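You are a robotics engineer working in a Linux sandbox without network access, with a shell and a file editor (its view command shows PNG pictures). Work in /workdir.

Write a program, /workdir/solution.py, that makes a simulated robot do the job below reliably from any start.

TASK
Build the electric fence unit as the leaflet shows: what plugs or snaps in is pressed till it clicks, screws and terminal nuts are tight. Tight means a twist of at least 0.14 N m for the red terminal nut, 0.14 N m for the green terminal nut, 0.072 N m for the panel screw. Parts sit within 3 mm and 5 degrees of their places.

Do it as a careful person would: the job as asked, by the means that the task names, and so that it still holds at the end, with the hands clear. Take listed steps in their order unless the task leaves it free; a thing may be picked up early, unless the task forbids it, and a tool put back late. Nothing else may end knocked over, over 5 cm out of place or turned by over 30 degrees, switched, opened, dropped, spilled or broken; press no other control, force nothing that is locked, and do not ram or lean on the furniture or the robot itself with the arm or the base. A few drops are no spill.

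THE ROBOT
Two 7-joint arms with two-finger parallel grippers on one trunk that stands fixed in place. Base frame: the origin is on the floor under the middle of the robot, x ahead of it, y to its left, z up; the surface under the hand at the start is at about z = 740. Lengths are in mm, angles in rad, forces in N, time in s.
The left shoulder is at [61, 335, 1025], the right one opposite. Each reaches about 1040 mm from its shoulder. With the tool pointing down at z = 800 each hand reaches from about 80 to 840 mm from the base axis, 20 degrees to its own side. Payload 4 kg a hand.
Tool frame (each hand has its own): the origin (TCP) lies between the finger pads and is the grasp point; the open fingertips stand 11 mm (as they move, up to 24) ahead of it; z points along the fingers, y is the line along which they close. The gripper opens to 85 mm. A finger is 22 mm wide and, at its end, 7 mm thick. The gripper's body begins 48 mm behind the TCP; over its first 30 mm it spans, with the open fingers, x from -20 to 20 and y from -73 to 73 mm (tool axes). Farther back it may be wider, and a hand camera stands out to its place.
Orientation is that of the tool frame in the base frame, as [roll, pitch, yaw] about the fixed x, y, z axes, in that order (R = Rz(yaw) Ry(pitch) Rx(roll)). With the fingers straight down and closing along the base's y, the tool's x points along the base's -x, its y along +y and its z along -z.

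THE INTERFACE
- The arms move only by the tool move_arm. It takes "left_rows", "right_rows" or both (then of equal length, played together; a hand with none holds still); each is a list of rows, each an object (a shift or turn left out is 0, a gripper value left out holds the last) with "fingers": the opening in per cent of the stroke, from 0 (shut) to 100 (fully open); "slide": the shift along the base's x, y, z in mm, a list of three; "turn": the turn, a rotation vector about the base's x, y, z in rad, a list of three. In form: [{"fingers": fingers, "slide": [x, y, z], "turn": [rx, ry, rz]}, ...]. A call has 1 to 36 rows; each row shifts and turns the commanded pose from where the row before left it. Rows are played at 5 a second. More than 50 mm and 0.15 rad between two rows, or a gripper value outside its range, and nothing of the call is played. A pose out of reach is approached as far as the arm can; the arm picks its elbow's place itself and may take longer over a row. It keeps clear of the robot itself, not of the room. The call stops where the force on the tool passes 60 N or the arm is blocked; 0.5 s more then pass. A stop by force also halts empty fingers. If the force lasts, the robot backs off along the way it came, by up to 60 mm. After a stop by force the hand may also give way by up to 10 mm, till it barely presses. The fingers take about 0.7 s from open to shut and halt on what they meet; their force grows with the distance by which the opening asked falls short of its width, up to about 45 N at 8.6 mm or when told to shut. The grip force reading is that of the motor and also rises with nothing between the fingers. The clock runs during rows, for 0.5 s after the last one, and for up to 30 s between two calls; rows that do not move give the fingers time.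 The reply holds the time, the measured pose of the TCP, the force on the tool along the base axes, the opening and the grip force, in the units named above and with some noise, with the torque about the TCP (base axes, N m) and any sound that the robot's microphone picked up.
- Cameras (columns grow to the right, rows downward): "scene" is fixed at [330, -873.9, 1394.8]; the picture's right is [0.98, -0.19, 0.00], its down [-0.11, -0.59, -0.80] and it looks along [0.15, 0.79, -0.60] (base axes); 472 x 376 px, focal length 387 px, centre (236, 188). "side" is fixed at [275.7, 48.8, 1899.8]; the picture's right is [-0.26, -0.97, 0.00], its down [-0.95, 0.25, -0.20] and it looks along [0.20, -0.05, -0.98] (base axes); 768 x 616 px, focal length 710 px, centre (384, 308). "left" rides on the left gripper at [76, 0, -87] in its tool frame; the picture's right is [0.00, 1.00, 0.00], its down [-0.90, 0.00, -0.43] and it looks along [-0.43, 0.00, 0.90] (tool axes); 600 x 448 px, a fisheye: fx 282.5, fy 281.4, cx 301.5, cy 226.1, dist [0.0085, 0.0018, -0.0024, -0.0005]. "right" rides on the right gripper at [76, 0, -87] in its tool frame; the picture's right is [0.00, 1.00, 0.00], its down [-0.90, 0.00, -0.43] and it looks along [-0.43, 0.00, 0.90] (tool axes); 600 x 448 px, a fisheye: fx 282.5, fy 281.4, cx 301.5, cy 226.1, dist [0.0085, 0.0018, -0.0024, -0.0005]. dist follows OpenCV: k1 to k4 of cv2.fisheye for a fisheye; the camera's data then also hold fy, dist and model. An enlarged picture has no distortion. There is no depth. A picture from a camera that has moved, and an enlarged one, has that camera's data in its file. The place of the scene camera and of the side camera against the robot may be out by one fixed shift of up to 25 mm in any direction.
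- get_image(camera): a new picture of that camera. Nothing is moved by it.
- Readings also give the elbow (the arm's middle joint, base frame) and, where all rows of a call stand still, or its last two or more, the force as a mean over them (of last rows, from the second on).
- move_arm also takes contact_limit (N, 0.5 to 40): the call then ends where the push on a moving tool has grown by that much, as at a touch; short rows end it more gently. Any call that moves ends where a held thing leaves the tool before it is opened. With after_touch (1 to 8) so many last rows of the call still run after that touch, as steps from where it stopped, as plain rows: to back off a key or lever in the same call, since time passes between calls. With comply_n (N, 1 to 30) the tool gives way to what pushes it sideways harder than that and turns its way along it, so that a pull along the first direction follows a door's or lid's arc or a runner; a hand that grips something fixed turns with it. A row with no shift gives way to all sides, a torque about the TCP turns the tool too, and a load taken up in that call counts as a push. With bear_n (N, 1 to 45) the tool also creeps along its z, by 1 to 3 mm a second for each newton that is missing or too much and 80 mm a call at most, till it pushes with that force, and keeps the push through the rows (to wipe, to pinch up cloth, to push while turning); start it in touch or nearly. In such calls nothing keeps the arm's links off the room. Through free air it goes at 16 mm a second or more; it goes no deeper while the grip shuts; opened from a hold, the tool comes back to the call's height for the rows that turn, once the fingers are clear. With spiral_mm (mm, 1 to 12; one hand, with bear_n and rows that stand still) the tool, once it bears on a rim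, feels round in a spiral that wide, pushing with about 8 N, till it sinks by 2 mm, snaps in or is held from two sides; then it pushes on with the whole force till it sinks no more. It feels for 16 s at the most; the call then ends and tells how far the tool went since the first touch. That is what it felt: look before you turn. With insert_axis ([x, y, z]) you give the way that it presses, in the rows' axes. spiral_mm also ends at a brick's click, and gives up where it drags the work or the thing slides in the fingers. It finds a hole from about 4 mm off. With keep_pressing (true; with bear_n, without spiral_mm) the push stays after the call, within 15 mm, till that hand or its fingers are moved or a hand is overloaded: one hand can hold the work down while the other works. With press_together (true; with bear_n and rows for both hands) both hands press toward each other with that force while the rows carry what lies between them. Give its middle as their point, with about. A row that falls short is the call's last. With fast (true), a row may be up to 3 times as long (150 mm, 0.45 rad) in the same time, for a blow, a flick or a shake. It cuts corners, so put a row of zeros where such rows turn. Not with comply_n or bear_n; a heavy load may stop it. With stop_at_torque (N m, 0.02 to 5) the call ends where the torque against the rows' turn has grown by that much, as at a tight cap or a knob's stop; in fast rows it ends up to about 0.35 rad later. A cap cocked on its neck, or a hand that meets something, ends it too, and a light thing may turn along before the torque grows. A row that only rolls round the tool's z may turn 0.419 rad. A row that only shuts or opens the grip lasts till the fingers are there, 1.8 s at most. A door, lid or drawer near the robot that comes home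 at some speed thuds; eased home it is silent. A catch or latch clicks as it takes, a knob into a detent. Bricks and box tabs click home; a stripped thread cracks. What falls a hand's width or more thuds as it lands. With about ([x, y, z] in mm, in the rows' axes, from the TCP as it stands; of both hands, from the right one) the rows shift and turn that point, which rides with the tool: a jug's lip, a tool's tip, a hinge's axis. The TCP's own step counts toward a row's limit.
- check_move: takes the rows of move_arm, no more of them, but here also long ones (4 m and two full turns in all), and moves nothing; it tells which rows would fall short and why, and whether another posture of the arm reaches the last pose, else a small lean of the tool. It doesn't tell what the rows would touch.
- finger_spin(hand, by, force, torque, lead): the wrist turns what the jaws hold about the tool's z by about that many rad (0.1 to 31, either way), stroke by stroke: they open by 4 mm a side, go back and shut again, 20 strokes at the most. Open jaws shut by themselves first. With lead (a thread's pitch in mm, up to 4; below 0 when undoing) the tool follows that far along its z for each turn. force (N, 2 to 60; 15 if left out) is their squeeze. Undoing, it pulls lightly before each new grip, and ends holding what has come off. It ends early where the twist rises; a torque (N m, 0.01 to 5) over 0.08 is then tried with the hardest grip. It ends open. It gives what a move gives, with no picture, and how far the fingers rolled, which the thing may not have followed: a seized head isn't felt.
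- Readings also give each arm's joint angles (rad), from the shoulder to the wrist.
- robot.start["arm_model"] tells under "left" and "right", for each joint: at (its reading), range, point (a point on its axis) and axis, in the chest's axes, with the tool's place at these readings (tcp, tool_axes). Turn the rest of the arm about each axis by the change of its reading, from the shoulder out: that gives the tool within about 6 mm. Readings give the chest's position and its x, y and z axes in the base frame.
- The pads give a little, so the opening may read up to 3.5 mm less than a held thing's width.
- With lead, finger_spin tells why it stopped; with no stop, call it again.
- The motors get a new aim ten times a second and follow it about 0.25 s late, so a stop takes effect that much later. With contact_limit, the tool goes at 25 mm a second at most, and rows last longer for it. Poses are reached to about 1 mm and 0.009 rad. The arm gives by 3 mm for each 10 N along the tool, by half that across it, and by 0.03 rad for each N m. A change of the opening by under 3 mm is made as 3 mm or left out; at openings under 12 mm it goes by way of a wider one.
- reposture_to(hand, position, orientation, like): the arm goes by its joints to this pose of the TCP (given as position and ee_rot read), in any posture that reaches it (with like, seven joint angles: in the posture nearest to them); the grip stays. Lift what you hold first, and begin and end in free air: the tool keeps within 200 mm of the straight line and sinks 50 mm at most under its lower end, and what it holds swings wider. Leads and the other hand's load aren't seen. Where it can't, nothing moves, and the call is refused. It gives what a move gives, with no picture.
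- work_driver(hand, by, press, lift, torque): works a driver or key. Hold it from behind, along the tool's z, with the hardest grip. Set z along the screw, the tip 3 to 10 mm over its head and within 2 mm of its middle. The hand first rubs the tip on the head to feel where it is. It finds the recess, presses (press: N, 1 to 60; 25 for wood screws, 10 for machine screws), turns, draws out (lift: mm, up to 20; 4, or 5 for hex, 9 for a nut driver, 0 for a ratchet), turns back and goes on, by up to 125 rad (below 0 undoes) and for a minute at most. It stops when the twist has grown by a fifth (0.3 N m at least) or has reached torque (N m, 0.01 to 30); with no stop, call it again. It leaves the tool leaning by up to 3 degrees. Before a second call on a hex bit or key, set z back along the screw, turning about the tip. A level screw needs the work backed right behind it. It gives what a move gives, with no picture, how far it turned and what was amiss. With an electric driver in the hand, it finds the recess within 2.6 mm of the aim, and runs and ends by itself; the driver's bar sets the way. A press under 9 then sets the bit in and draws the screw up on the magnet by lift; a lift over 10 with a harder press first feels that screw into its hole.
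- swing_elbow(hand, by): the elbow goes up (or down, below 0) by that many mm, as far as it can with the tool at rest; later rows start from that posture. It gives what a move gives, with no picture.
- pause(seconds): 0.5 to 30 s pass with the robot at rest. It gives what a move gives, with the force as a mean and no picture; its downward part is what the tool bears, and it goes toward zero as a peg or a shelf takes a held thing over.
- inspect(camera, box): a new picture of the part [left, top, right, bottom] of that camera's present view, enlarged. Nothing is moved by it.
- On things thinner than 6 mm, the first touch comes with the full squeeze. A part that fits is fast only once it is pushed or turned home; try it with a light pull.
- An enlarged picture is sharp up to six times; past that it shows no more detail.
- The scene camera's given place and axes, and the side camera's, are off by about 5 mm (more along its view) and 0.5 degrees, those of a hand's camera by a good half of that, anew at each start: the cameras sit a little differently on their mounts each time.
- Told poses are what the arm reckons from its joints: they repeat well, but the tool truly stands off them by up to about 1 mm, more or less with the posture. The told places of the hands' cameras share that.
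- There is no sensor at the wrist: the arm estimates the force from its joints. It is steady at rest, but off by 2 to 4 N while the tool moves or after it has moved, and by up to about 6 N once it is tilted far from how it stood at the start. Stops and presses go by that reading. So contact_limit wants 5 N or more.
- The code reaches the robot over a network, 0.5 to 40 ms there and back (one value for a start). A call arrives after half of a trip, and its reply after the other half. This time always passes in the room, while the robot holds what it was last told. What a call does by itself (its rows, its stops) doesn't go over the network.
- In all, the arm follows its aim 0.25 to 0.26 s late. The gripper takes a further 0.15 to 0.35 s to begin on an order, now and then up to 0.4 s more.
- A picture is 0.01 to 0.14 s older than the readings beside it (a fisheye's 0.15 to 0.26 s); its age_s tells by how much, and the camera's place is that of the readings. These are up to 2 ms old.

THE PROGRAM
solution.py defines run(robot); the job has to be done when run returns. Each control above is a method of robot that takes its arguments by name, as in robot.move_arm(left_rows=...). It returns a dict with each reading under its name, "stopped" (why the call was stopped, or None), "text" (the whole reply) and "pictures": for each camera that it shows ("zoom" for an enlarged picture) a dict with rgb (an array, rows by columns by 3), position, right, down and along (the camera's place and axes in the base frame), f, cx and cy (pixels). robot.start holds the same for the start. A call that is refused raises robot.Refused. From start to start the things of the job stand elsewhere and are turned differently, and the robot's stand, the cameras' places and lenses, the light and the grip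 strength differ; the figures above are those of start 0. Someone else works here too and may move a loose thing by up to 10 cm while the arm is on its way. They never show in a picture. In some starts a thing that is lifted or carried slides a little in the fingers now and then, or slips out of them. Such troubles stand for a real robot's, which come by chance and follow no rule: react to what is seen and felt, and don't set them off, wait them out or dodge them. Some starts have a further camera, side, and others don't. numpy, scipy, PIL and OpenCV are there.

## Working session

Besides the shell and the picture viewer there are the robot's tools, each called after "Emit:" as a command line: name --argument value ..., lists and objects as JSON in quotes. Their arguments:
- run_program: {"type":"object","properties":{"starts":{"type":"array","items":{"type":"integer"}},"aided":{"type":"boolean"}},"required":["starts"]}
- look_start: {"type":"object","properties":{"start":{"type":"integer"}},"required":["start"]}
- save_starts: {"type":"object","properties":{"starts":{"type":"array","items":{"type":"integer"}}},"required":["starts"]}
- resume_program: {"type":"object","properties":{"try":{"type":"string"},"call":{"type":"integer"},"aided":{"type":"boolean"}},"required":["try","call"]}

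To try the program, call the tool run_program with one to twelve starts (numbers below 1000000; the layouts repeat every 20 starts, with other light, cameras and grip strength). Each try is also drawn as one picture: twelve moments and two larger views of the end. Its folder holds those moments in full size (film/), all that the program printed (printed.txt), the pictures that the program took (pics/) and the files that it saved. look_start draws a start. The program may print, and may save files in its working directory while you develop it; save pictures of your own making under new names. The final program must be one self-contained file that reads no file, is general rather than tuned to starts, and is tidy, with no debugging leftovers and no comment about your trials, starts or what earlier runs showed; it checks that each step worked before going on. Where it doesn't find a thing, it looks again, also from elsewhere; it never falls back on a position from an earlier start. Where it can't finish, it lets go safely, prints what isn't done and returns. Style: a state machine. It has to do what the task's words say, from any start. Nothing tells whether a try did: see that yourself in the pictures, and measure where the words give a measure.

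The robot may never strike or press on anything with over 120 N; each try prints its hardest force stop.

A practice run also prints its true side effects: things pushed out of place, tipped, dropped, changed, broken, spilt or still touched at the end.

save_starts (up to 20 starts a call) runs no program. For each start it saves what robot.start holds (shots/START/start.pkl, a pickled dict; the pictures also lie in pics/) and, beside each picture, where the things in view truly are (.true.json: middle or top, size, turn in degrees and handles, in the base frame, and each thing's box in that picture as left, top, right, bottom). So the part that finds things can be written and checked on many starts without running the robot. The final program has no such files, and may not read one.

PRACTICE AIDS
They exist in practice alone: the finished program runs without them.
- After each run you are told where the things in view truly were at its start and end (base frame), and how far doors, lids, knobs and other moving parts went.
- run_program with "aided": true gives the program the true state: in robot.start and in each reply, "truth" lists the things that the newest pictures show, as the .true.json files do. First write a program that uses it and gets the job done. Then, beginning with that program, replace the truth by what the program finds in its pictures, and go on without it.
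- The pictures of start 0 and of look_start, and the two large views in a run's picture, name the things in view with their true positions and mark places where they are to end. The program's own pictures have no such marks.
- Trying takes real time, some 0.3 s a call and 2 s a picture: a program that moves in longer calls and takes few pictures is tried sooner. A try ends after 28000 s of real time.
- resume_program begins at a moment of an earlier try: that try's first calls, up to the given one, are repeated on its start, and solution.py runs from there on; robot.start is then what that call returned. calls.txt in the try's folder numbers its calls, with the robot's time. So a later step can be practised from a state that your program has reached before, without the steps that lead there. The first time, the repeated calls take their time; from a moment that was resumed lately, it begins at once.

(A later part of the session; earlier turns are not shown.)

```bash
cd /workdir && cat src/s60_bench.py src/s25_kit.py
```

```text
# ----------------------------------------------------------------------------
# What stands where on the table
# ----------------------------------------------------------------------------

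MAP_CORNER = np.array([0.0, -1000.0])
MAP_SHAPE = (1200, 2000)
CELL = 4
CELLS = MAP_CORNER + CELL * (np.moveaxis(np.indices((MAP_SHAPE[0] // CELL, MAP_SHAPE[1] // CELL)), 0, -1) + 0.5)


def fill_hull(image, places, value):
    """Fills the convex hull of some (column, row) places."""
    corners = np.round(8 * np.clip(places, -4000, 4000)).astype(np.int32)
    cv2.fillConvexPoly(image, cv2.convexHull(corners), value, shift=3)


def silhouettes(view):
    """For each solid that stands in a view's way: its colour, the height of its top and its pixels."""
    for model, T in view.blockers:
        for solid in model.solids:
            corners = carry(T, solid.corners)
            if view.lens.shows(view.project(corners), -300).any():
                shape = np.zeros(view.lens.size[::-1], np.uint8)
                fill_hull(shape, view.project(corners), 1)
                yield solid.colour, corners[:, 2].max(), shape


def read_view(view):
    """For each pixel: down to which height over the table its line of sight is known to be free (255: none),
    and whether it shows something unknown."""
    ground = view.mask("ground")
    free, known = np.where(ground, 0, 255).astype(np.uint8), np.zeros(ground.shape, np.uint8)
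    for colour, top, shape in silhouettes(view):
        known |= shape
        shown = (shape > 0) if colour == "any" else (shape > 0) & (view.mask(colour) | ground)
        free[shown] = np.maximum(free[shown] % 255, int(np.clip(top - TABLE, 0, 254)))
    return cv2.dilate(free, np.ones((3, 3))), (cv2.dilate(known, np.ones((7, 7))) == 0) & ~ground


def read_strays(view, kind):
    """For each pixel: 1 where it shows something stray in a kind's colours, -1 where it cannot show that kind, else 0.
    On white, grey things stand out only by being darker or bluer than what is round them."""
    def patch(mm):
        return np.ones((int(mm / view.mm_per_pixel(view.on_level(view.lens.centre, TABLE + RIM))) | 1,) * 2, np.uint8)

    soft = cv2.medianBlur(view.image.rgb, len(patch(2.6))).astype(np.float32) + 4
    value, tint = soft.max(2), np.log(soft[..., 2] / soft[..., 0])
    white = view.mask("white") & (value > 0.7 * cv2.morphologyEx(value, cv2.MORPH_CLOSE, patch(34)))
    white &= tint < np.median(np.r_[0, tint[white]]) + 0.05
    own, known = view.mask(*kind.colours) & ~white, view.mask("ground") | white
    plain = known.copy()
    for colour, _, shape in silhouettes(view):
        if colour != "white":
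            known |= (cv2.dilate(shape, patch(4)) > 0) & (colour == "any" or view.mask(colour))
    stray = cv2.morphologyEx((own & ~known).astype(np.uint8), cv2.MORPH_OPEN, patch(1.5))
    stray = ndimage.binary_fill_holes(cv2.morphologyEx(stray, cv2.MORPH_CLOSE, patch(4)))
    return np.where(stray, 1, np.where(plain | (known & ~own), -1, 0))


def strays(views, kind, housing):
    """(fullness, middle) for the lumps of space, in or on the unit, in which the views show something stray in a kind's
    colours. The fullness, from 0 to 1, tells how far such a lump fills that kind's size."""
    cell, readings = max(kind.size.mean() / 10, 1.5), [read_strays(view, kind) for view in views]
    x, y, z = np.arange(-95, 95, cell), np.arange(-130, 130, cell), np.arange(FLOOR, RIM + 50, cell)
    filled = np.zeros((len(x), len(y), len(z)), np.float32)
    for k, level in enumerate(z):
        points = carry(housing, np.stack(np.meshgrid(x, y, [level], indexing="ij"), -1)[:, :, 0])
        votes = np.array([reading[view.index(view.project(points))] for view, reading in zip(views, readings)])
        likely = (votes > 0).sum(0) >= 2
        votes = votes[:, likely] * np.array([view.open_to(points[likely], 1.5) for view in views])
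        filled[likely, k] = ((votes > 0).sum(0) >= 2) & (votes >= 0).all(0)
    side = round(sum(solid.volume for solid in kind.model.solids) ** (1 / 3) / cell)
    fullness = ndimage.uniform_filter(filled, side, mode="constant")
    depth = ndimage.gaussian_filter(filled, side / 2, mode="constant")
    peaks = (depth == ndimage.maximum_filter(depth, 2 * side + 1)) & (fullness > 0.25)
    return [(fullness[i, j, k], carry(housing, (x[i], y[j], z[k]))) for i, j, k in np.argwhere(peaks)]


def scan_ground(views, placed):
    """For each cell: whether it is on the green table, and how high something unknown may stand on it.
    An unknown thing is what shows in the pictures, is none of the placed things, and that no view sees past."""
    readings = [(view, *read_view(view.behind(placed))) for view in views]

    def votes(cells, z):
        points = np.column_stack([CELLS[cells], np.full(cells.sum(), z)])
        counts = np.zeros((len(points), 3), int)
        for view, free, strange in readings:
            uv = view.project(points)
            at = view.index(uv)
            counts += np.stack([view.has_colour("table", uv), free[at] < z - TABLE, strange[at]], 1) & view.lens.shows(uv)[:, None]
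        maps = np.zeros((3, *cells.shape), int)
        maps[:, cells] = counts.T
        return maps

    green = (votes(np.ones(CELLS.shape[:2], bool), TABLE)[0] >= 2).astype(np.uint8)
    table = np.zeros_like(green)
    fill_hull(table, np.argwhere(cv2.morphologyEx(green, cv2.MORPH_OPEN, np.ones((5, 5))))[:, ::-1], 1)
    heights = np.full(table.shape, TABLE, np.float32)
    cells = cv2.dilate(cv2.erode(table, np.ones((7, 7))), np.ones((1, 101))) > 0
    for z in (4, 10, 16, 22, 28, 36, 46, 58, 70, 85, 100, 115):
        _, past, strange = votes(cells, TABLE + z)
        filled = (past == 0) & (strange >= 2)
        heights[filled] = TABLE + (1.1 * z + 4 if z < 115 else 300)
        if z >= 22:
            cells = cv2.dilate(filled.astype(np.uint8), np.ones((3, 3))) > 0
    return table, np.minimum(heights, TABLE + standing_limit(heights > TABLE))


def standing_limit(footprints):
    """How high things with these footprints can stand: by their thickness, and leaning back from their fronts."""
    solid = ndimage.binary_fill_holes(ndimage.binary_closing(footprints, np.ones((3, 3))) | footprints)
    labels, count = ndimage.label(solid)
    thickness = np.r_[0, ndimage.maximum(ndimage.distance_transform_edt(solid), labels, np.arange(1, count + 1))]
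    rows = np.arange(len(solid))[:, None]
    from_front = rows - np.maximum.accumulate(np.where(solid, 0, rows), 0)
    return np.minimum(20 + 2.5 * CELL * thickness[labels], 32 + 2 * CELL * from_front).astype(np.float32)


class Relief:
    """The height of all that stands on the table, for each square millimetre, in tenths of a millimetre."""

    def __init__(self, placed, unknown):
        heights = np.full(MAP_SHAPE, 10 * TABLE, np.int16)
        pieces = [carry(T, solid.corners) for model, T in placed for solid in model.solids]
        for corners in sorted(pieces, key=lambda corners: corners[:, 2].max()):
            fill_hull(heights, (corners[:, :2] - MAP_CORNER)[:, ::-1], round(10 * corners[:, 2].max()))
        self.widened = {0: np.maximum(heights, (10 * unknown).astype(np.int16).repeat(CELL, 0).repeat(CELL, 1))}

    def over(self, points, margin):
        """How far the things within `margin` of some points stand over them, at the most."""
        if margin not in self.widened:
            disc = cv2.getStructuringElement(cv2.MORPH_ELLIPSE, (2 * margin + 1,) * 2)
            self.widened[margin] = cv2.dilate(self.widened[0], disc)
        i, j = np.clip(np.round(points[:, :2] - MAP_CORNER), 0, np.subtract(MAP_SHAPE, 1)).astype(int).T
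        return float((self.widened[margin][i, j] / 10 - points[:, 2]).max())


class Part:
    """A part that lies loose. It is not `sure` while it may have fallen over unseen, and `askew` on top of other things."""

    def __init__(self, kind, T, sure):
        self.kind, self.pose, self.sure, self.askew = kind, T, sure, False

    @property
    def middle(self):
        return carry(self.pose, self.kind.model.middle)

    @property
    def fallen(self):
        return lean_of(self.pose) > 0.5


class Bench:
    """The housing, the parts that are fitted (in its frame), the loose parts and all the rest."""

    def __init__(self):
        self.housing = None
        self.fitted = [(HOUSING, np.eye(4))]
        self.loose = []
        self.false_leads = []
        self.rack = None
        self.slots = {}
        self.table = np.zeros(CELLS.shape[:2], np.uint8)
        self.unknown = np.full(CELLS.shape[:2], TABLE, np.float32)
        self.clutter = np.zeros(CELLS.shape[:2], bool)

    def seat_of(self, kind):
        return next(T for other, T in self.fitted if other is kind)

    def pose_of(self, kind):
        return self.housing @ self.seat_of(kind)

    def unit(self):
        """(model, pose) for the housing and all that is fitted to it."""
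        return [] if self.housing is None else [(kind.model, self.housing @ T) for kind, T in self.fitted]

    def is_over_unit(self, point):
        return (np.abs(carry(inverse(self.housing), point)[:2]) < (90, 125)).all()

    def placed(self, without=None):
        """(model, pose) for all the known things."""
        loose = [(part.kind.model, part.pose) for part in self.loose if part is not without]
        return self.unit() + loose + ([] if self.rack is None else [(RACK, self.rack)])

    def around(self, part):
        """The known things that may hide a part."""
        return [(model, T) for model, T in self.placed(part) if model.gap(carry(inverse(T), [part.middle]))[0] < 100]

    def relief(self, without=None, caution=1.0):
        """The relief without one loose part. The heights of the unknown things are upper bounds;
        for the low ones among them, `caution` is the share of that bound to reckon with."""
        labels, _ = ndimage.label(self.unknown > TABLE)
        tall = np.isin(labels, labels[self.unknown > TABLE + 130])
        return Relief(self.placed(without), TABLE + (self.unknown - TABLE) * np.where(tall, 1, caution))

    def doubt(self, kind, T):
        """What speaks against a sighting: something else has stood there from the start, or it has proved false before."""
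        middle = carry(T, kind.model.middle)
        i, j = np.clip((middle[:2] - MAP_CORNER) // CELL, 0, np.subtract(self.clutter.shape, 1)).astype(int)
        in_vain = sum(other.kind is kind and np.linalg.norm(other.middle - middle) < 12 for other in self.false_leads)
        return 0.2 * self.clutter[i, j] + 0.12 * in_vain

    def find_parts(self, views, wanted, fallen):
        """Adds the missing parts that show in the views. `wanted` lists a kind for each part that is yet to be fitted."""
        def missing(kind):
            return wanted.count(kind) > sum(part.kind is kind for part in self.loose)

        views = [view.behind(self.unit()) for view in views]
        if missing(PANEL):
            T, share = find_white_box(views, PANEL.model, (178, 248), PANEL_TOP)
            if share > 0.4:
                self.loose.append(Part(PANEL, T, True))
        views = [view.behind([(PANEL.model, part.pose) for part in self.loose if part.kind is PANEL]) for view in views]
        kinds = [kind for kind in dict.fromkeys(wanted) if missing(kind) and kind is not PANEL]
        found = sightings(views, kinds, fallen)
        for kind in kinds if fallen else ():
            found += [(0.2 + fullness / 2, kind, pose(middle - kind.model.middle)) for fullness, middle in strays(views, kind, self.housing)]
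        found = [(score - self.doubt(kind, T), Part(kind, T, not fallen)) for score, kind, T in found]
        for score, part in sorted(found, key=lambda one: -one[0]):
            taken = not self.is_over_unit(part.middle) and any(model.gap(carry(inverse(T), [part.middle]))[0] < 2.5 for model, T in self.placed())
            #D note('sighting', part.kind.name, part.middle, round(lean_of(part.pose) / DEG), round(score, 2), 'doubt', self.doubt(part.kind, part.pose), 'taken' if taken else '') if fallen else None
            if score > 0.3 and missing(part.kind) and not taken:
                self.loose.append(part)
                #D note('stock', part.kind.name, part.pose[:3, 3], round(yaw_of(part.pose) / DEG), round(lean_of(part.pose) / DEG), round(score, 2))
        for part in self.loose:
            if part.kind.stand and not part.fallen and not self.is_over_unit(part.middle):
                self.slots.setdefault(part.kind, part.pose)
        if YELLOW_FUSE in self.slots:
            self.rack = shifted(self.slots[YELLOW_FUSE], -RACK_SLOT * UP)

    def take_stock(self, views, wide_views, wanted):
        """Notes all that a survey's views show. Once the table has been surveyed, parts may also have fallen over."""
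        for part in list(self.loose):
            if part.kind is PANEL or examine([view.behind(self.unit()) for view in views], part.kind, part.pose)[1] < 0.3:
                self.loose.remove(part)
        again = self.table.any()
        self.find_parts(views, wanted, again)
        self.table, self.unknown = scan_ground(views + wide_views, self.placed())
        self.clutter = self.clutter if again else self.unknown > TABLE

    def free_spots(self, relief, radius):
        """(place, room) for places on the green table that have more room round them than `radius`."""
        clear = (relief.widened[0][::CELL, ::CELL] <= 10 * (TABLE + 1)) & (self.table > 0)
        room = CELL * cv2.distanceTransform(clear.astype(np.uint8), cv2.DIST_L2, 3)[::5, ::5]
        return list(zip(CELLS[::5, ::5][room > radius], room[room > radius]))
class Grip:
    """A way to hold a part: the heading of the closing line, the width between the pads, the point
    that they must cover, and how far past that point the fingertips may reach, the best first."""

    def __init__(self, heading, width, height, depths, at=(0, 0)):
        self.heading, self.width, self.depths = heading, width, depths
        self.point = (*at, height)


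def tipped(model, heading, tilt, T=np.eye(4)):
    """The pose of a model that is tipped from T towards a heading, and touches the table."""
    T = pose(turn=tilt * np.array([-math.sin(heading), math.cos(heading), 0])) @ T
    return shifted(T, (TABLE - carry(T, model.corners)[:, 2].min()) * UP)


def fallen_poses(model, headings):
    """The poses in which a model may lie on the table, tipped over towards these headings; the most upright first."""
    centre = np.average([solid.corners.mean(0) for solid in model.solids], 0, [solid.volume for solid in model.solids])
    poses = {}
    for heading in headings:
        plane = np.array([(math.cos(heading), math.sin(heading), 0), UP])
        hull = ConvexHull(model.corners @ plane.T)
        for (a, b), (outward, upward, _) in zip(hull.points[hull.simplices], hull.equations):
            tilt, length = abs(math.atan2(outward, -upward)), np.linalg.norm(b - a)
            if tilt > 0.5 and length > 3.5 and -1.5 < (plane @ centre - a) @ (b - a) / length < length + 1.5:
                poses[round(tilt / 0.26), heading * (tilt < 3)] = tipped(model, heading, tilt)
    return sorted(poses.values(), key=lean_of)


class Kind:
    """A kind of part. `symmetry` is how often it is the same in a full turn; 0 for a round one. `waist` is the
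    height at which to hold it once it has fallen over, and `stand` how high over the table it stands before that."""

    def __init__(self, name, model, symmetry, grips=(), waist=None, stand=0.0):
        self.name, self.model, self.symmetry, self.grips, self.waist, self.stand = name, model, symmetry, grips, waist, stand
        self.colours = sorted({solid.colour for solid in model.solids} - {"any"})
        self.size = model.high - model.low
        self.turns = [flat_pose(0, 0, 0, yaw) for yaw in np.linspace(0, 2 * math.pi, symmetry or 24, endpoint=False)]
        self.headings = () if waist is None else (X, Y) if symmetry else (X,)
        self.rests = [flat_pose(0, 0, TABLE + stand), *fallen_poses(model, self.headings)]

    def attitudes(self):
        """Poses that cover all the ways in which a part may lie askew. One that is too flat to fall over only slants."""
        if not self.headings:
            return [tipped(self.model, k * math.pi / 3, 0.25 * (k > 0)) for k in range(7)]
        return [tipped(self.model, heading, k * math.pi / 8) for heading in self.headings for k in range(9) if k % 8 or heading == X]

    def yaws(self, T, step):
        """The turns about the upright, `step` apart, that make a difference to a part that rests like T."""
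        symmetry = self.symmetry if abs(T[2, 2]) > 0.99 else 1
        return np.arange(0, 2 * math.pi / symmetry - 0.01, step) if symmetry else (0.0,)


X, Y = 0.0, math.pi / 2
HOUSING = Kind("housing", housing_model(), 1)
TRANSFORMER = Kind("transformer", block_model(44, 50, 52.7, 3, "red", 16.5, 29.8, [box(44.1, 17.6, 0, 53.9, "black")]), 2,
                   [Grip(X, 44, 45, (8, 5, 2)), Grip(Y, 50, 45, (8, 5, 2))], 27)
CAPACITOR = Kind("capacitor", block_model(30, 54, 48, 3.6, "blue", 17.8, 27), 2,
                 [Grip(X, 30, 41, (7, 4, 1.5)), Grip(Y, 54, 41, (7, 4, 1.5))], 24)
BATTERY = Kind("battery", block_model(38, 70, 54, 6, "green", 23, 31.2), 2,
               [Grip(X, 38, 44, (7, 4, 1.5)), Grip(Y, 70, 44, (7, 4, 1.5))], 27)
BOARD = Kind("board", board_model(), 1, [Grip(X, 28, 24, (7, 4), (0, 2.9))])
SIREN = Kind("siren", siren_model(), 0, [Grip(X, 41.8, 30, (5, 3, 1.5))], 18)
RELAY = Kind("relay", relay_model(), 2, [Grip(X, 22, 22, (7, 3)), Grip(Y, 22, 22, (7, 3))], 18)
RED_FUSE = Kind("red fuse", fuse_model("red"), 2, [Grip(X, 19, 16, (5, 2.5))], 18, RACK_SLOT)
YELLOW_FUSE = Kind("yellow fuse", fuse_model("yellow"), 2, [Grip(X, 19, 16, (5, 2.5))], 18, RACK_SLOT)
PANEL = Kind("panel", panel_model(), 1, [Grip(X, 16, 47, (12,))])
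SCREW = Kind("screw", screw_model(), 0, [Grip(X, 9, 13.2, (2.7,))], 13.2)
ROCKER_GRIPS = [Grip(X, 24, 16.5, (3.6, 2.6)), Grip(Y, 18, 16.5, (3.6, 2.6))]
RED_ROCKER = Kind("red rocker", rocker_model("red"), 2, ROCKER_GRIPS, 15.4)
BLACK_ROCKER = Kind("black rocker", rocker_model("black"), 2, ROCKER_GRIPS, 15.4)
KNOB = Kind("knob", knob_model(), 0, [Grip(X, 22.2, 11, (6, 3))], 9)
LAMP = Kind("lamp", lamp_model(), 0, [Grip(X, 15, 20, (4, 2))], 13)
DISPLAY = Kind("display", display_model(), 2, [Grip(X, 28, 17, (4, 2.5, 1)), Grip(Y, 50, 17, (4, 2.5, 1))], 15)
RED_NUT = Kind("red nut", nut_model("red"), 0, [Grip(X, 25.8, 14, (6, 3))], 12)
GREEN_NUT = Kind("green nut", nut_model("green"), 0, [Grip(X, 25.8, 14, (6, 3))], 12)


class Thread:
    """A thread's pitch, its length from the first touch to tight, and the twist to tighten it to."""

    def __init__(self, pitch, length, torque):
        self.pitch, self.length, self.torque = pitch, length, torque
        self.angle = 2 * math.pi * length / pitch

    def left_after(self, angle):
        return self.length * max(1 - angle / self.angle, 0)


class Step:
    """A part and its seat on its parent, where it rests, snaps in or is screwed on. The heights count from the seat:
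    where it may first touch (`entry`), where it is lined up (`hover`), where it may be let go. `steepest` is how
    many degrees the tool may lean there. In a `narrow` seat the knuckles may brush the wall as they open."""

    def __init__(self, kind, parent, seat, entry, hover, let_go=(0,), steepest=32, narrow=False, snaps=False, thread=None):
        self.kind, self.parent, self.seat, self.narrow = kind, parent, seat, narrow
        self.entry, self.hover, self.steepest, self.snaps, self.thread = entry, hover, steepest, snaps, thread
        self.let_go = (thread.length, thread.length + 3) if thread else let_go


SOCKET = SOCKET_TOP - 7
STEPS = (
    Step(TRANSFORMER, HOUSING, flat_pose(40, -72, FLOOR), 13, 85, (0, 5)),
    Step(CAPACITOR, HOUSING, flat_pose(40, -5, FLOOR), 13, 85, (0, 5)),
    Step(BATTERY, HOUSING, flat_pose(40, 68, FLOOR), 13, 85, (0, 5)),
    Step(BOARD, HOUSING, flat_pose(-40, 35, BOARD_SEAT), 6, 67),
    Step(SIREN, HOUSING, flat_pose(-40, -68, FLOOR), 13, 85, (0, 6)),
    Step(RELAY, BOARD, flat_pose(0, 33.9, SOCKET), 7, 35, steepest=15, snaps=True),
    Step(RED_FUSE, BOARD, flat_pose(0, -22, SOCKET), 7, 35, narrow=True, snaps=True),
    Step(YELLOW_FUSE, BOARD, flat_pose(0, -43, SOCKET), 7, 35, narrow=True, snaps=True),
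    Step(PANEL, HOUSING, flat_pose(0, 0, RIM + 3 - PANEL_TOP), 15, 33),
    *(Step(SCREW, PANEL, flat_pose(*at, PANEL_TOP - 12), 12, 30, steepest=48, thread=Thread(0.8, 5.2, 0.105)) for at in POSTS),
    *(Step(BLACK_ROCKER if k else RED_ROCKER, PANEL, flat_pose(*at, PANEL_TOP - 13), 13, 30, (1.5, 3), 15, snaps=True)
      for k, at in enumerate(ROCKER_HOLES)),
    Step(KNOB, PANEL, flat_pose(-52, -46, PANEL_TOP + 2.5), 18, 33, steepest=15, snaps=True),
    Step(LAMP, PANEL, flat_pose(-52, -94, PANEL_TOP - 11), 11, 28, steepest=15, snaps=True),
    Step(DISPLAY, PANEL, flat_pose(52, 62, PANEL_TOP - 12), 12, 30, steepest=15, snaps=True),
    *(Step(kind, PANEL, flat_pose(*STUDS[colour], PANEL_TOP + 5.3), 15, 31, thread=Thread(1.0, 5.7, 0.3))
      for kind, colour in ((RED_NUT, "red"), (GREEN_NUT, "green"))),
)
```

```bash
cd /workdir && cat src/s00_head.py src/s40_arm.py
```

```text
import copy
import functools
import itertools
import math

import cv2
import numpy as np
from scipy import ndimage
from scipy.optimize import least_squares
from scipy.spatial import ConvexHull
from scipy.spatial.transform import Rotation
# ----------------------------------------------------------------------------
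# The arms
# ----------------------------------------------------------------------------

POINTING_DOWN = pose(turn=(0, math.pi, 0))
WRIST_LENGTH = 309.5
UPPER_ARM, FOREARM = 420.6, 315.0
HIGHEST_ELBOW = (50.0, 417.6)
REACH = (262.0, 724.0)
STROKE = 85.0
CAMERA_PITCH = 0.445
NOMINAL_MOUNT = np.array([[0, -math.cos(CAMERA_PITCH), -math.sin(CAMERA_PITCH), 76.0],
                          [1, 0, 0, 0],
                          [0, -math.sin(CAMERA_PITCH), math.cos(CAMERA_PITCH), -87.5],
                          [0, 0, 0, 1]])
CLEAR_VIEW = (158, 4, 442, 288)


class Setback(Exception):
    """Something did not go as it should; the message says what."""


def tool_pose(position, yaw=0.0, lean=(0, 0, 0)):
    """The tool pointing down, turned by yaw (0: camera towards the robot), then leant."""
    return pose(position, lean) @ pose(turn=(0, 0, yaw)) @ POINTING_DOWN


def yaw_and_lean(T):
    """Inverse of tool_pose for the tool's orientation."""
    axis = np.array([T[1, 2], -T[0, 2], 0])
    lean = unit(axis) * math.atan2(np.linalg.norm(axis), -T[2, 2])
    return yaw_of(pose(turn=-lean) @ T @ POINTING_DOWN), lean


class Hand:
    """One arm with its gripper and camera: its last readings, and moves to absolute poses."""

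    def __init__(self, robot, name):
        self.robot, self.name = robot, name
        self.side = 1 if name == "left" else -1
        self.shoulder = np.array(robot.start["chest position"]) + robot.start["arm_model"][name]["point"][1]
        self.fisheye = Lens(robot.get_image(camera=name)["pictures"][name])
        self.mount = NOMINAL_MOUNT
        self.table_rgb = TABLE_RGB
        self.clicks = 0
        self.tangled = False
        self.read(robot.start)

    def read(self, reply):
        self.reply = reply
        self.pose = pose(reply[self.name + "_position"], Rotation.from_euler("xyz", reply[self.name + "_ee_rot"]).as_rotvec())
        self.force = np.array(reply[self.name + "_force"], float)
        self.opening = float(reply[self.name + "_grip_width"])
        self.elbow = np.array(reply[self.name + "_elbow"], float)
        joints = reply[self.name + "_joint angles"]
        self.tangled |= np.abs(joints[:5:2]).max() > 2.3 or joints[1] < -0.3 or "at its end" in reply.get("text", "")
        forearm = self.position - WRIST_LENGTH * self.pose[:3, 2] - self.elbow
        wound = math.atan2(forearm[1], forearm[0]) + self.side * (math.pi - joints[6])
        self.yaw = wound + wrap(yaw_and_lean(self.pose)[0] - wound)
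        self.clicks += any(word in str(reply.get("heard")) for word in ("snap", "click"))
        #D trace(self, reply)
        return reply

    @property
    def position(self):
        return self.pose[:3, 3].copy()

    def stretch(self, T):
        """Distance from the shoulder to the wrist when the tool is at T. It counts for less where the
        upper arm would stand nearly upright, as the shoulder's joints wind up there."""
        x, y, z = T[:3, 3] - WRIST_LENGTH * T[:3, 2] - self.shoulder
        room = math.dist((math.hypot(x, y), z), HIGHEST_ELBOW) - FOREARM
        return min(math.hypot(x, y, z), REACH[0] + 4 * room)

    def bearing(self, position):
        return math.atan2(position[1] - self.shoulder[1], position[0] - self.shoulder[0])

    def twist(self, T):
        """How far the last joint is from the middle of its range when the tool is at T."""
        return wrap(yaw_and_lean(T)[0] - self.bearing(T[:3, 3] - WRIST_LENGTH * T[:3, 2]) - math.pi)

    def winding(self, T):
        """T's yaw, counted so that the wrist stays within its range."""
        return self.bearing(T[:3, 3] - WRIST_LENGTH * T[:3, 2]) + self.side * math.pi + self.twist(T)

    def can_take(self, T):
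        """Whether the arm, with its elbow up, can hold the tool at T."""
        wrist = T[:3, 3] - WRIST_LENGTH * T[:3, 2] - self.shoulder
        length = np.linalg.norm(wrist)
        if not REACH[0] - 1 < self.stretch(T) < REACH[1] + 1:
            return False
        slope = math.asin(wrist[2] / length) - math.acos((FOREARM ** 2 + length ** 2 - UPPER_ARM ** 2) / (2 * FOREARM * length))
        forearm = math.cos(slope) * unit(wrist * (1, 1, 0)) + math.sin(slope) * UP
        return forearm @ T[:3, 2] > math.cos(1.9) and abs(self.twist(T)) < 2.85

    def within_reach(self, T, pivot=None, reach=REACH):
        """T, leant about a pivot (or its TCP) as far as it takes to bring the wrist within reach."""
        limit = np.clip(self.stretch(T), *reach)
        way = np.sign(self.stretch(T) - limit)
        if way == 0:
            return T
        pivot = T[:3, 3] if pivot is None else pivot
        axis = way * np.cross(unit((pivot - self.shoulder) * (1, 1, 0)), UP)
        low, high = 0.0, 1.0
        for _ in range(11):
            middle = (low + high) / 2
            beyond = way * (self.stretch(turned_about(T, pivot, middle * axis)) - limit) > 0
            low, high = (middle, high) if beyond else (low, middle)
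        return turned_about(T, pivot, high * axis)

    def path(self, start, goal, start_yaw=None, goal_yaw=None, step=45.0):
        """Poses along a straight line, with the yaw and the lean changing evenly; the shortest turn by default."""
        (yaw0, lean0), (yaw1, lean1) = yaw_and_lean(start), yaw_and_lean(goal)
        yaw0, yaw1 = (yaw0, yaw0 + wrap(yaw1 - yaw0)) if start_yaw is None else (start_yaw, goal_yaw)
        shift = goal[:3, 3] - start[:3, 3]
        stretches = (*REACH, self.stretch(start), self.stretch(goal))
        reach = (min(stretches) - 0.5, max(stretches) + 0.5)
        count = max(1, math.ceil(max(np.linalg.norm(shift) / step, abs(yaw1 - yaw0) / 0.135, np.linalg.norm(lean1 - lean0) / 0.135)))
        while True:
            poses = [self.within_reach(tool_pose(start[:3, 3] + s * shift, yaw0 + s * (yaw1 - yaw0), lean0 + s * (lean1 - lean0)),
                                       reach=reach) for s in np.arange(1, count + 1) / count]
            if max(np.linalg.norm(turn_between(a, b)) for a, b in zip([start] + poses, poses)) < 0.147:
                return poses
            count += 1 + count // 6

    def rows(self, poses):
        chain = [self.pose, *poses]
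        return [{"slide": (b - a)[:3, 3].tolist(), "turn": turn_between(a, b).tolist()} for a, b in zip(chain, chain[1:])]

    def can_follow(self, poses):
        some = poses[::-1][::len(poses) // 36 + 1][::-1]
        return "fall short" not in self.robot.check_move(**{self.name + "_rows": self.rows(some)})["text"]

    def play(self, poses, opening=None, rest=0, **options):
        """Plays one row for each pose, then `rest` still rows. True where nothing cut them short."""
        rows = self.rows(poses) + [{"slide": [0, 0, 0]} for _ in range(rest)]
        if opening is not None:
            rows[0]["fingers"] = float(np.clip(100 * opening / STROKE, 0, 100))
        for first in range(0, len(rows), 36):
            reply = self.read(self.robot.move_arm(**{self.name + "_rows": rows[first:first + 36]}, **options))
            if reply["stopped"] or "out of reach" in reply["text"]:
                return False
        return True

    def go(self, poses, opening=None, **options):
        """Plays poses that must all be reached."""
        if not self.play(poses, opening, **options):
            raise Setback(f"the {self.name} hand was stopped: {self.reply['stopped'] or 'out of reach'}")

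    def column(self, T, start, end, step):
        """Poses straight over T, from one height of the TCP (left out) to another."""
        heights = np.linspace(start, end, math.ceil(abs(end - start) / step) + 1)[1:]
        reach = (min(REACH[0], self.stretch(T)) - 3, max(REACH[1], self.stretch(T)) + 3)
        return [self.within_reach(shifted(T, (z - T[2, 3]) * UP), reach=reach) for z in heights]

    def rise(self, by, step=20.0):
        self.go(self.column(self.pose, self.position[2], self.position[2] + by, step))

    def back_off(self, by):
        """Rises as far as it can, and makes room with the elbow where a joint is at its end."""
        top = self.position[2] + by
        for _ in range(3):
            if self.position[2] > top - 2 or self.play(self.column(self.pose, self.position[2], top, 12)):
                return
            self.raise_elbow()

    def descend(self, goal, slow=0.0, limit=9.0):
        """Goes straight down to a pose, gently over the last `slow` mm. False where it touches something first."""
        top = self.position[2]
        near = min(goal[2, 3] + slow, top)
        poses = self.column(goal, top, near, 5.0) + self.column(goal, near, goal[2, 3], 1.5)
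        return top < goal[2, 3] + 0.5 or self.play(poses, contact_limit=limit)

    def fly(self, goal, relief, opening=None, load=None):
        """Goes to a pose, or as near over it as is clear of the things on the table; first up, if need be.
        `load` are points of what the hand holds, in the tool's frame."""
        if self.tangled:
            self.unwind()
        widths = {round(self.opening), round(self.opening if opening is None else opening)}
        points = np.vstack([gripper_points(width)[0][::2] for width in widths] + ([] if load is None else [load]))

        def raised(T, level):
            return self.within_reach(shifted(T, max(level - T[2, 3], 0) * UP))

        def across(start, level, step):
            end = raised(goal, level)
            return self.path(start, end, self.yaw, self.winding(end), step)

        level = min(self.position[2], goal[2, 3])
        while level < TABLE + 400:
            start = raised(self.pose, level)
            lack = 10 + max(relief.over(carry(T, points), 12) for T in [start, *across(start, level, 15)])
            if lack <= 0:
                break
            level += max(lack, 5)
        if level > self.position[2] + 1:
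            self.rise(level - self.position[2], 30 if load is None else 18)
        self.go(across(self.pose, level, 45 if load is None else 30), opening, rest=2)

    def unwind(self):
        """Goes up into free air, and there into a posture in which each joint has room."""
        height = TABLE + 350
        self.back_off(height - self.position[2])
        if self.position[2] > TABLE + 250:
            self.read(self.robot.reposture_to(hand=self.name, position=[480, self.shoulder[1], height],
                                              orientation=[math.pi, 0, 0], like=[0, 0.25, 0, 1.45, 0, 1.45, 0]))
        self.tangled = False

    def press(self, force, **options):
        """Pushes straight down with this force."""
        self.play([], rest=6, bear_n=force, insert_axis=[0, 0, -1], **options)

    def spin(self, **options):
        return self.read(self.robot.finger_spin(hand=self.name, **options))

    def raise_elbow(self):
        self.read(self.robot.swing_elbow(hand=self.name, by=300))

    def trim(self, goal):
        """Brings the tool exactly over a pose nearby. The arm leaves out tiny steps, so it goes by a detour."""
        goal = self.within_reach(shifted(goal, max(self.position[2] - goal[2, 3], 0) * UP), reach=(REACH[0] - 3, REACH[1] + 3))
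        for _ in range(3):
            miss, turn = goal[:3, 3] - self.position, np.linalg.norm(turn_between(self.pose, goal))
            if np.linalg.norm(miss[:2]) < 0.7 and abs(miss[2]) < 1.5 and turn < 0.3 * DEG:
                return
            detour = turned_about(goal, goal[:3, 3], UP * (1.2 * DEG if turn > 0.15 * DEG else 0))
            self.go(self.path(self.pose, shifted(detour, (0, 1.5, 3)), step=15) + [goal], rest=2)

    def grip(self, opening):
        self.play([], opening, rest=1)
        return self.opening

    def look(self, points=None, blockers=(), box=None):
        """A picture; enlarged to a box, or to just hold `points`, if given. The arm must be at rest."""
        if points is not None:
            uv = self.fisheye.project(carry(inverse(self.pose @ self.mount), points))
            low, high = (np.clip(bound, 40, self.fisheye.size - 40) for bound in (uv.min(0), uv.max(0)))
            half = np.maximum((high - low) / 2, 40)
            box = (*np.maximum((low + high) / 2 - half, 0), *np.minimum((low + high) / 2 + half, self.fisheye.size))
        if box is None:
            picture = self.robot.get_image(camera=self.name)["pictures"][self.name]
        else:
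            picture = self.robot.inspect(camera=self.name, box=[int(v) for v in box])["pictures"]["zoom"]
        axes = np.stack([picture["right"], picture["down"], picture["along"]], 1)
        tool = pose(self.position, Rotation.from_matrix(axes @ NOMINAL_MOUNT[:3, :3].T).as_rotvec())
        table_rgb = table_colour(np.asarray(picture["rgb"]))
        self.table_rgb = self.table_rgb if table_rgb is None else table_rgb
        fingers = (gripper_model(round(self.opening), False), tool)
        return View(picture, tool @ self.mount, [*blockers, fingers], self.table_rgb, tool)

    def look_at(self, model, T, border, blockers=()):
        """An enlarged picture of a model at a pose, with a border round it."""
        corners = itertools.product(*zip(model.low - (border, border, 0), model.high + (border, border, 0)))
        return self.look(carry(T, list(corners)), blockers)

    def viewpoint(self, target, distance, twist=0.0, lean=(0, 0, 0), aside=0.16):
        """The tool's pose from which the camera has `target` in the middle of its clear view."""
        T = tool_pose((0, 0, 0), self.bearing(target) + math.pi + twist, lean)
        sight = carry(T, NOMINAL_MOUNT[:3, 3] + distance * unit((-aside, 0, 1)))
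        return self.within_reach(shifted(T, target - sight), np.asarray(target, float), (REACH[0] + 20, REACH[1] - 10))
```

```bash
cd /workdir && cat src/s50_find.py
```

```text
# ----------------------------------------------------------------------------
# Finding things in pictures
# ----------------------------------------------------------------------------

def render(view, model, T, samples=22, unhidden=False):
    """A grid of pixel places round a model, and the solid that each one shows (-1 for none)."""
    uv = view.project(carry(T, model.corners))
    step = (uv.max(0) - uv.min(0)).max() / samples
    grid = np.stack(np.meshgrid(*(np.arange(a - 3.5 * step, b + 4 * step, step) for a, b in zip(uv.min(0), uv.max(0)))), -1)
    back, ways = inverse(T), view.ray(grid.reshape(-1, 2))
    depth, solid = model.cast(carry(back, view.eye), ways @ back[:3, :3].T)
    shown = np.isfinite(depth)
    if unhidden:
        shown[shown] = view.open_to(view.eye + depth[shown, None] * ways[shown], -0.5)
    return grid, np.where(shown, solid, -1).reshape(grid.shape[:2])


def colour_match(view, model, grid, solid):
    """0 to 1: how far a rendered model has its colours in the picture."""
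    colours = np.array([s.colour for s in model.solids] + ["any"])[solid]
    patches = {colour: grid[colours == colour] for colour in set(colours.ravel()) - {"any"}}
    matches = [view.has_colour(colour, uv).mean() for colour, uv in patches.items()]
    return np.average(matches, weights=[math.sqrt(len(uv)) for uv in patches.values()]) if patches else 0.0


def agreement(view, model, grid, solid):
    """0 to 1: how far a rendered model has its colours in the picture, with bare ground round it."""
    inside = (solid >= 0).astype(np.uint8)
    ring = grid[cv2.dilate(inside, np.ones((7, 7))) > cv2.dilate(inside, np.ones((3, 3)))]
    colours = {model.solids[k].colour for k in np.unique(solid[solid >= 0])} - {"any"}
    alike = np.any([view.has_colour(colour, ring) for colour in colours], 0)
    apart = np.where(view.has_colour("ground", ring), 1, 0.5 * ~alike).mean() if colours else 0.0
    return colour_match(view, model, grid, solid) * (0.2 + 0.8 * apart)


def clear_views(views, model, T, most=3):
    """The views that show the model best: unhidden, near and from above."""
    corners = carry(T, model.corners[::max(len(model.corners) // 24, 1)])
    centre = carry(T, model.middle)
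    rated = [(view.open_to(corners).mean(), view) for view in views]
    best = max([share for share, _ in rated] + [0.5])
    shown = [view for share, view in rated if share >= best - 0.15]
    return sorted(shown, key=lambda view: view.mm_per_pixel(centre) / unit(view.eye - centre)[2])[:most]


def examine(views, kind, T, slack=4.0):
    """Fits a part that lies about at T. Gives its pose and a score from 0 to 1."""
    views = clear_views(views, kind.model, T)
    if not views:
        return T, 0.0
    spin = 0.2 if len(kind.yaws(T, 1)) > 1 else 0
    tilt = 0.004 if lean_of(T) < 0.03 or len(views) < 2 else 0.02
    T = search_pose(views, kind.model, T, (slack, slack, 0, spin))
    T, share = fit_pose(views, kind.model, T, (3, 3, 0.7, tilt, tilt, spin), 1.0)
    colour = np.mean([agreement(view, kind.model, *render(view, kind.model, T)) for view in views])
    return T, colour * math.sqrt(share)


def blobs(view, mask):
    """The middle and the pixels of each separate patch of a mask that lies wholly in the view."""
    mask = cv2.morphologyEx(mask.astype(np.uint8), cv2.MORPH_OPEN, np.ones((3, 3)))
    mask = cv2.morphologyEx(mask, cv2.MORPH_CLOSE, np.ones((3, 3)))
    count, labels, stats, middles = cv2.connectedComponentsWithStats(mask)
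    for k in range(1, count):
        x, y, width, height, area = stats[k]
        if area >= 20 and view.lens.shows(np.array([(x, y), (x + width, y + height)]), 1).all():
            yield middles[k], np.argwhere(labels[y:y + height, x:x + width] == k)[:, ::-1] + (x, y)


def leads(view, kinds):
    """(kind, middle) for the patches that have about a kind's size and colours: of what is not ground,
    of what is neither ground nor white, and of what has the kind's own colours."""
    things = [*blobs(view, ~view.mask("ground")), *blobs(view, ~view.mask("ground", "white"))]
    for kind in kinds:
        small, medium, large = np.sort(kind.size)
        coloured = view.mask(*kind.colours)
        for middle, pixels in [*things, *blobs(view, coloured)]:
            area = len(pixels) * view.mm_per_pixel(view.on_level(middle, TABLE + 15)) ** 2
            if 0.3 * small * medium < area < 2.4 * medium * large and coloured[view.index(pixels)].mean() > 0.5:
                yield kind, middle


def guess_poses(view, kind, middle, rest):
    """(score, pose) for each turn of a part that rests in a given way, as it would explain a blob; the best first."""
    guesses = []
    for yaw in kind.yaws(rest, math.pi / 8):
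        T = flat_pose(0, 0, 0, yaw) @ rest
        centre = carry(T, kind.model.middle)
        T = shifted(T, view.on_level(middle, centre[2]) - centre)
        grid, solid = render(view, kind.model, T, 14)
        off = middle - grid[solid >= 0].mean(0)
        guesses.append((agreement(view, kind.model, grid + off, solid),
                        shifted(T, view.on_level(middle + off, centre[2]) - view.on_level(middle, centre[2]))))
    return sorted(guesses, key=lambda guess: -guess[0])


def settle(views, kind, T):
    """Tries all the ways in which a part that is about at T may rest. Gives the pose that accounts for
    the most edges, and its score."""
    grid, solid = render(views[0], kind.model, T)
    best = (0.0, T, 0.0)
    for rest in kind.rests:
        for _, guess in guess_poses(views[0], kind, grid[solid >= 0].mean(0), rest)[:4]:
            found, score = examine(views, kind, guess, 6.0)
            edges = sum(Outline(view, kind.model, found).expected for view in views)
            hovering = abs(carry(found, kind.model.corners)[:, 2].min() - carry(rest, kind.model.corners)[:, 2].min())
            worth = score * edges ** 0.25 * math.exp(-max(hovering - 1.5, 0) / 5)
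            #D note('    rest', round(lean_of(rest) / DEG), 'score', round(score, 2), 'edges', edges, 'z', round(hovering, 1), 'worth', round(worth, 2))
            best = max(best, (worth, found, score), key=lambda fit: fit[0])
    return best[1:]


def disentangle(views, kind, T):
    """Tries all attitudes for a part that is about at T and may lie askew on other things.
    Gives the pose that accounts for the most edges, and its score."""
    model, slack, fits = kind.model, 4 + kind.size.mean() / 4, []
    grid, solid = render(views[0], model, T)
    for attitude in kind.attitudes():
        rest = shifted(attitude, (carry(T, model.middle) - carry(attitude, model.middle)) * UP)
        for _, guess in guess_poses(views[0], kind, grid[solid >= 0].mean(0), rest)[:4]:
            guess = search_pose(views, model, guess, (slack, slack, slack, 0.2))
            found, share = fit_pose(views, model, guess, (3, 3, 3, 0.15, 0.15, 0.2), slack / 3)
            score = share * np.mean([colour_match(view, model, *render(view, model, found, unhidden=True)) for view in views])
            fits.append((score * sum(Outline(view, model, found).expected for view in views) ** 0.5, found, score))
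    #D note('    askew', *(f'{lean_of(T) / DEG:.0f}:{w:.1f}/{s:.2f}' for w, T, s in sorted(fits, key=lambda fit: -fit[0])[:12:2]))
    return max(fits, key=lambda fit: fit[0])[1:]


def sightings(views, kinds, fallen):
    """(score, kind, pose) for all that looks like one of the kinds, standing, or also fallen over."""
    found, tried = [], []
    steepest_first = sorted(((view, *lead) for view in views for lead in leads(view, kinds)), key=lambda lead: lead[0].ray(lead[2])[2])
    for view, kind, middle in steepest_first:
        place = view.on_level(middle, TABLE + 15)
        earlier = [(seen, at, score) for other, seen, at, score in tried if other is kind and np.linalg.norm(at - place) < 20]
        if len(earlier) >= 5 or any(score > 0.65 or (seen is view and np.linalg.norm(at - place) < 1.5) for seen, at, score in earlier):
            continue
        score, T = max((guess_poses(view, kind, middle, rest)[0] for rest in kind.rests[:None if fallen else 1]),
                       key=lambda guess: guess[0])
        if score > 0.4:
            T, score = examine(views, kind, T)
            found.append((score, kind, T))
        tried.append((kind, view, place, score))
    return found


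def white_rectangles(views, size, z, most=4):
    """Poses, on the table, of the places that look like a white rectangle of this size at height z."""
    cell = 4.0
    points = np.stack(np.meshgrid(np.arange(100, 1100, cell), np.arange(-800, 800, cell), [z], indexing="ij"), -1)[:, :, 0]
    white, seen = np.zeros((2, *points.shape[:2]), np.float32)
    for view in views:
        shown = view.open_to(points.reshape(-1, 3)).reshape(seen.shape)
        white[shown] += view.has_colour("metal", view.project(points[shown])) - 0.5
        seen += shown
    white /= np.maximum(seen, 1)
    a, b = np.meshgrid(*[np.arange(-45, 46) * cell] * 2, indexing="ij")
    yaws = np.arange(0, math.pi, math.pi / 24)
    response = []
    for yaw in yaws:
        out = np.maximum(np.abs(a * math.cos(yaw) + b * math.sin(yaw)) - size[0] / 2,
                         np.abs(b * math.cos(yaw) - a * math.sin(yaw)) - size[1] / 2)
        inner, outer = out < 0, (out >= 0) & (out < 24)
        response.append(cv2.filter2D(white, -1, inner / inner.sum() - outer / outer.sum()))
    response = np.array(response)
    for _ in range(most):
        k, i, j = np.unravel_index(response.argmax(), response.shape)
        yield flat_pose(*points[i, j, :2], TABLE, yaws[k])
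        response[:, max(i - 15, 0):i + 15, max(j - 15, 0):j + 15] = -1


def find_white_box(views, model, size, z):
    """The pose of the housing or the panel, and the share of its edges that shows there."""
    best = (None, 0.0)
    for guess in white_rectangles(views, size, TABLE + z):
        for T in (guess, guess @ flat_pose(0, 0, 0, math.pi)):
            chosen = clear_views(views, model, T)
            if chosen:
                T = search_pose(chosen, model, T, (20, 20, 0, 0.15))
                T, share = fit_pose(chosen, model, T, (4, 4, 4, 0.01, 0.01, 0.02), 3.0)
                shown = np.any([view.open_to(carry(T, rectangle(*size, z))) for view in views], 0).mean()
                best = max(best, (T, share * shown), key=lambda fit: fit[1])
    return best


def calibrate(views, housing):
    """The housing's pose and the camera's mount that make one hand's views of the housing agree,
    and by how many mm the views still differ."""
    rim, mount = pose((0, 0, RIM)), NOMINAL_MOUNT
    for span in ((14, 14, 12, 0.05), (3, 3, 3, 0.01)):
        seen = []
        for view in views:
            view.camera = view.tool @ mount
            T = search_pose([view], HOUSING.model, housing, span)
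            T, _ = fit_pose([view], HOUSING.model, T, (5, 5, 5, 0.02, 0.02, 0.02))
            seen.append(inverse(view.camera) @ T @ rim)

        def unpack(x):
            return flat_pose(x[0], x[1], TABLE + x[2], x[3]), NOMINAL_MOUNT @ pose(x[4:7], x[7:])

        def misses(x):
            T, mount = unpack(x)
            found = [view.tool @ mount @ one for view, one in zip(views, seen)]
            apart = [np.r_[(F - T @ rim)[:3, 3] / 0.4, turn_between(T, F) / 0.002] for F in found]
            return np.r_[np.ravel(apart), x[2] / 0.5, x[4:] / (2, 2, 4, 0.004, 0.004, 0.004)]

        fit = least_squares(misses, np.r_[housing[:2, 3], 0, yaw_of(housing), np.zeros(6)], loss="soft_l1", f_scale=2)
        housing, mount = unpack(fit.x)
    return housing, mount, 0.4 * np.abs(fit.fun[:-7].reshape(-1, 6)[:, :3]).max()


def blade_evidence(view, T):
    """How much better a relay's blade fits a view's edges at pose T than a quarter turn from it."""
    view = view.behind([(RELAY_BODY, T)])
    totals = []
    for turn in (0, math.pi / 2):
        outline = Outline(view, RELAY_BLADE, T @ flat_pose(0, 0, 0, turn), 2.0, 0.5)
        places = outline.uv[:, None] + np.linspace(-0.4, 0.4, 5)[:, None] / outline.scale * outline.normals[:, None]
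        contrast = view.contrast(places, outline.normals[:, None], 1.0).max(1)
        totals.append((contrast / (contrast + 10) - 0.3).sum() * 2 * outline.scale)
    return totals[0] - totals[1]


def fit_in_hand(view, kind, T):
    """The pose of a held part that is thought to be at T, and the share of its edges that shows there. Between
    the pads it can slide and swivel. One camera tells little of how far off a small part is, so that is weighed
    against where it was gripped, and where its weight would have drawn it."""
    model, pads = kind.model, view.tool[:3, [2, 0, 1]]
    fits = [fit_pose([view], model, search_pose([view], model, T, span, pads), (2, 2, 1, 0.02, 0.015, swivel), axes=pads)
            for span, swivel in (((1.5, 3, 1.5, 0), 0.02), ((10, 7, 0, 0.2), 0.05))]
    found, share = fits[int(fits[1][1] > fits[0][1] + 0.07)]
    middle = carry(found, model.middle)
    blur = 0.2 * np.linalg.norm(middle - view.eye) / np.sort(kind.size)[1]
    farther = np.linspace(-8, 8, 161)[:, None] * unit(middle - view.eye)
    slide = middle + farther - carry(T, model.middle)
    aside, down = np.linalg.norm(slide[:, :2], axis=1), slide[:, 2]
    doubt = ((farther ** 2).sum(1) / blur ** 2 + np.minimum((aside / 0.9) ** 2, 7 + (aside / 4) ** 2)
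             + np.minimum((down / 0.6) ** 2, 5 + (down / 5) ** 2))
    #D note('  in hand', slide[doubt.argmin()], 'raw', round(slide[80, 2], 1), turn_between(T, found) / DEG, round(fits[0][1], 2), round(fits[1][1], 2))
    return shifted(found, farther[doubt.argmin()]), share
```

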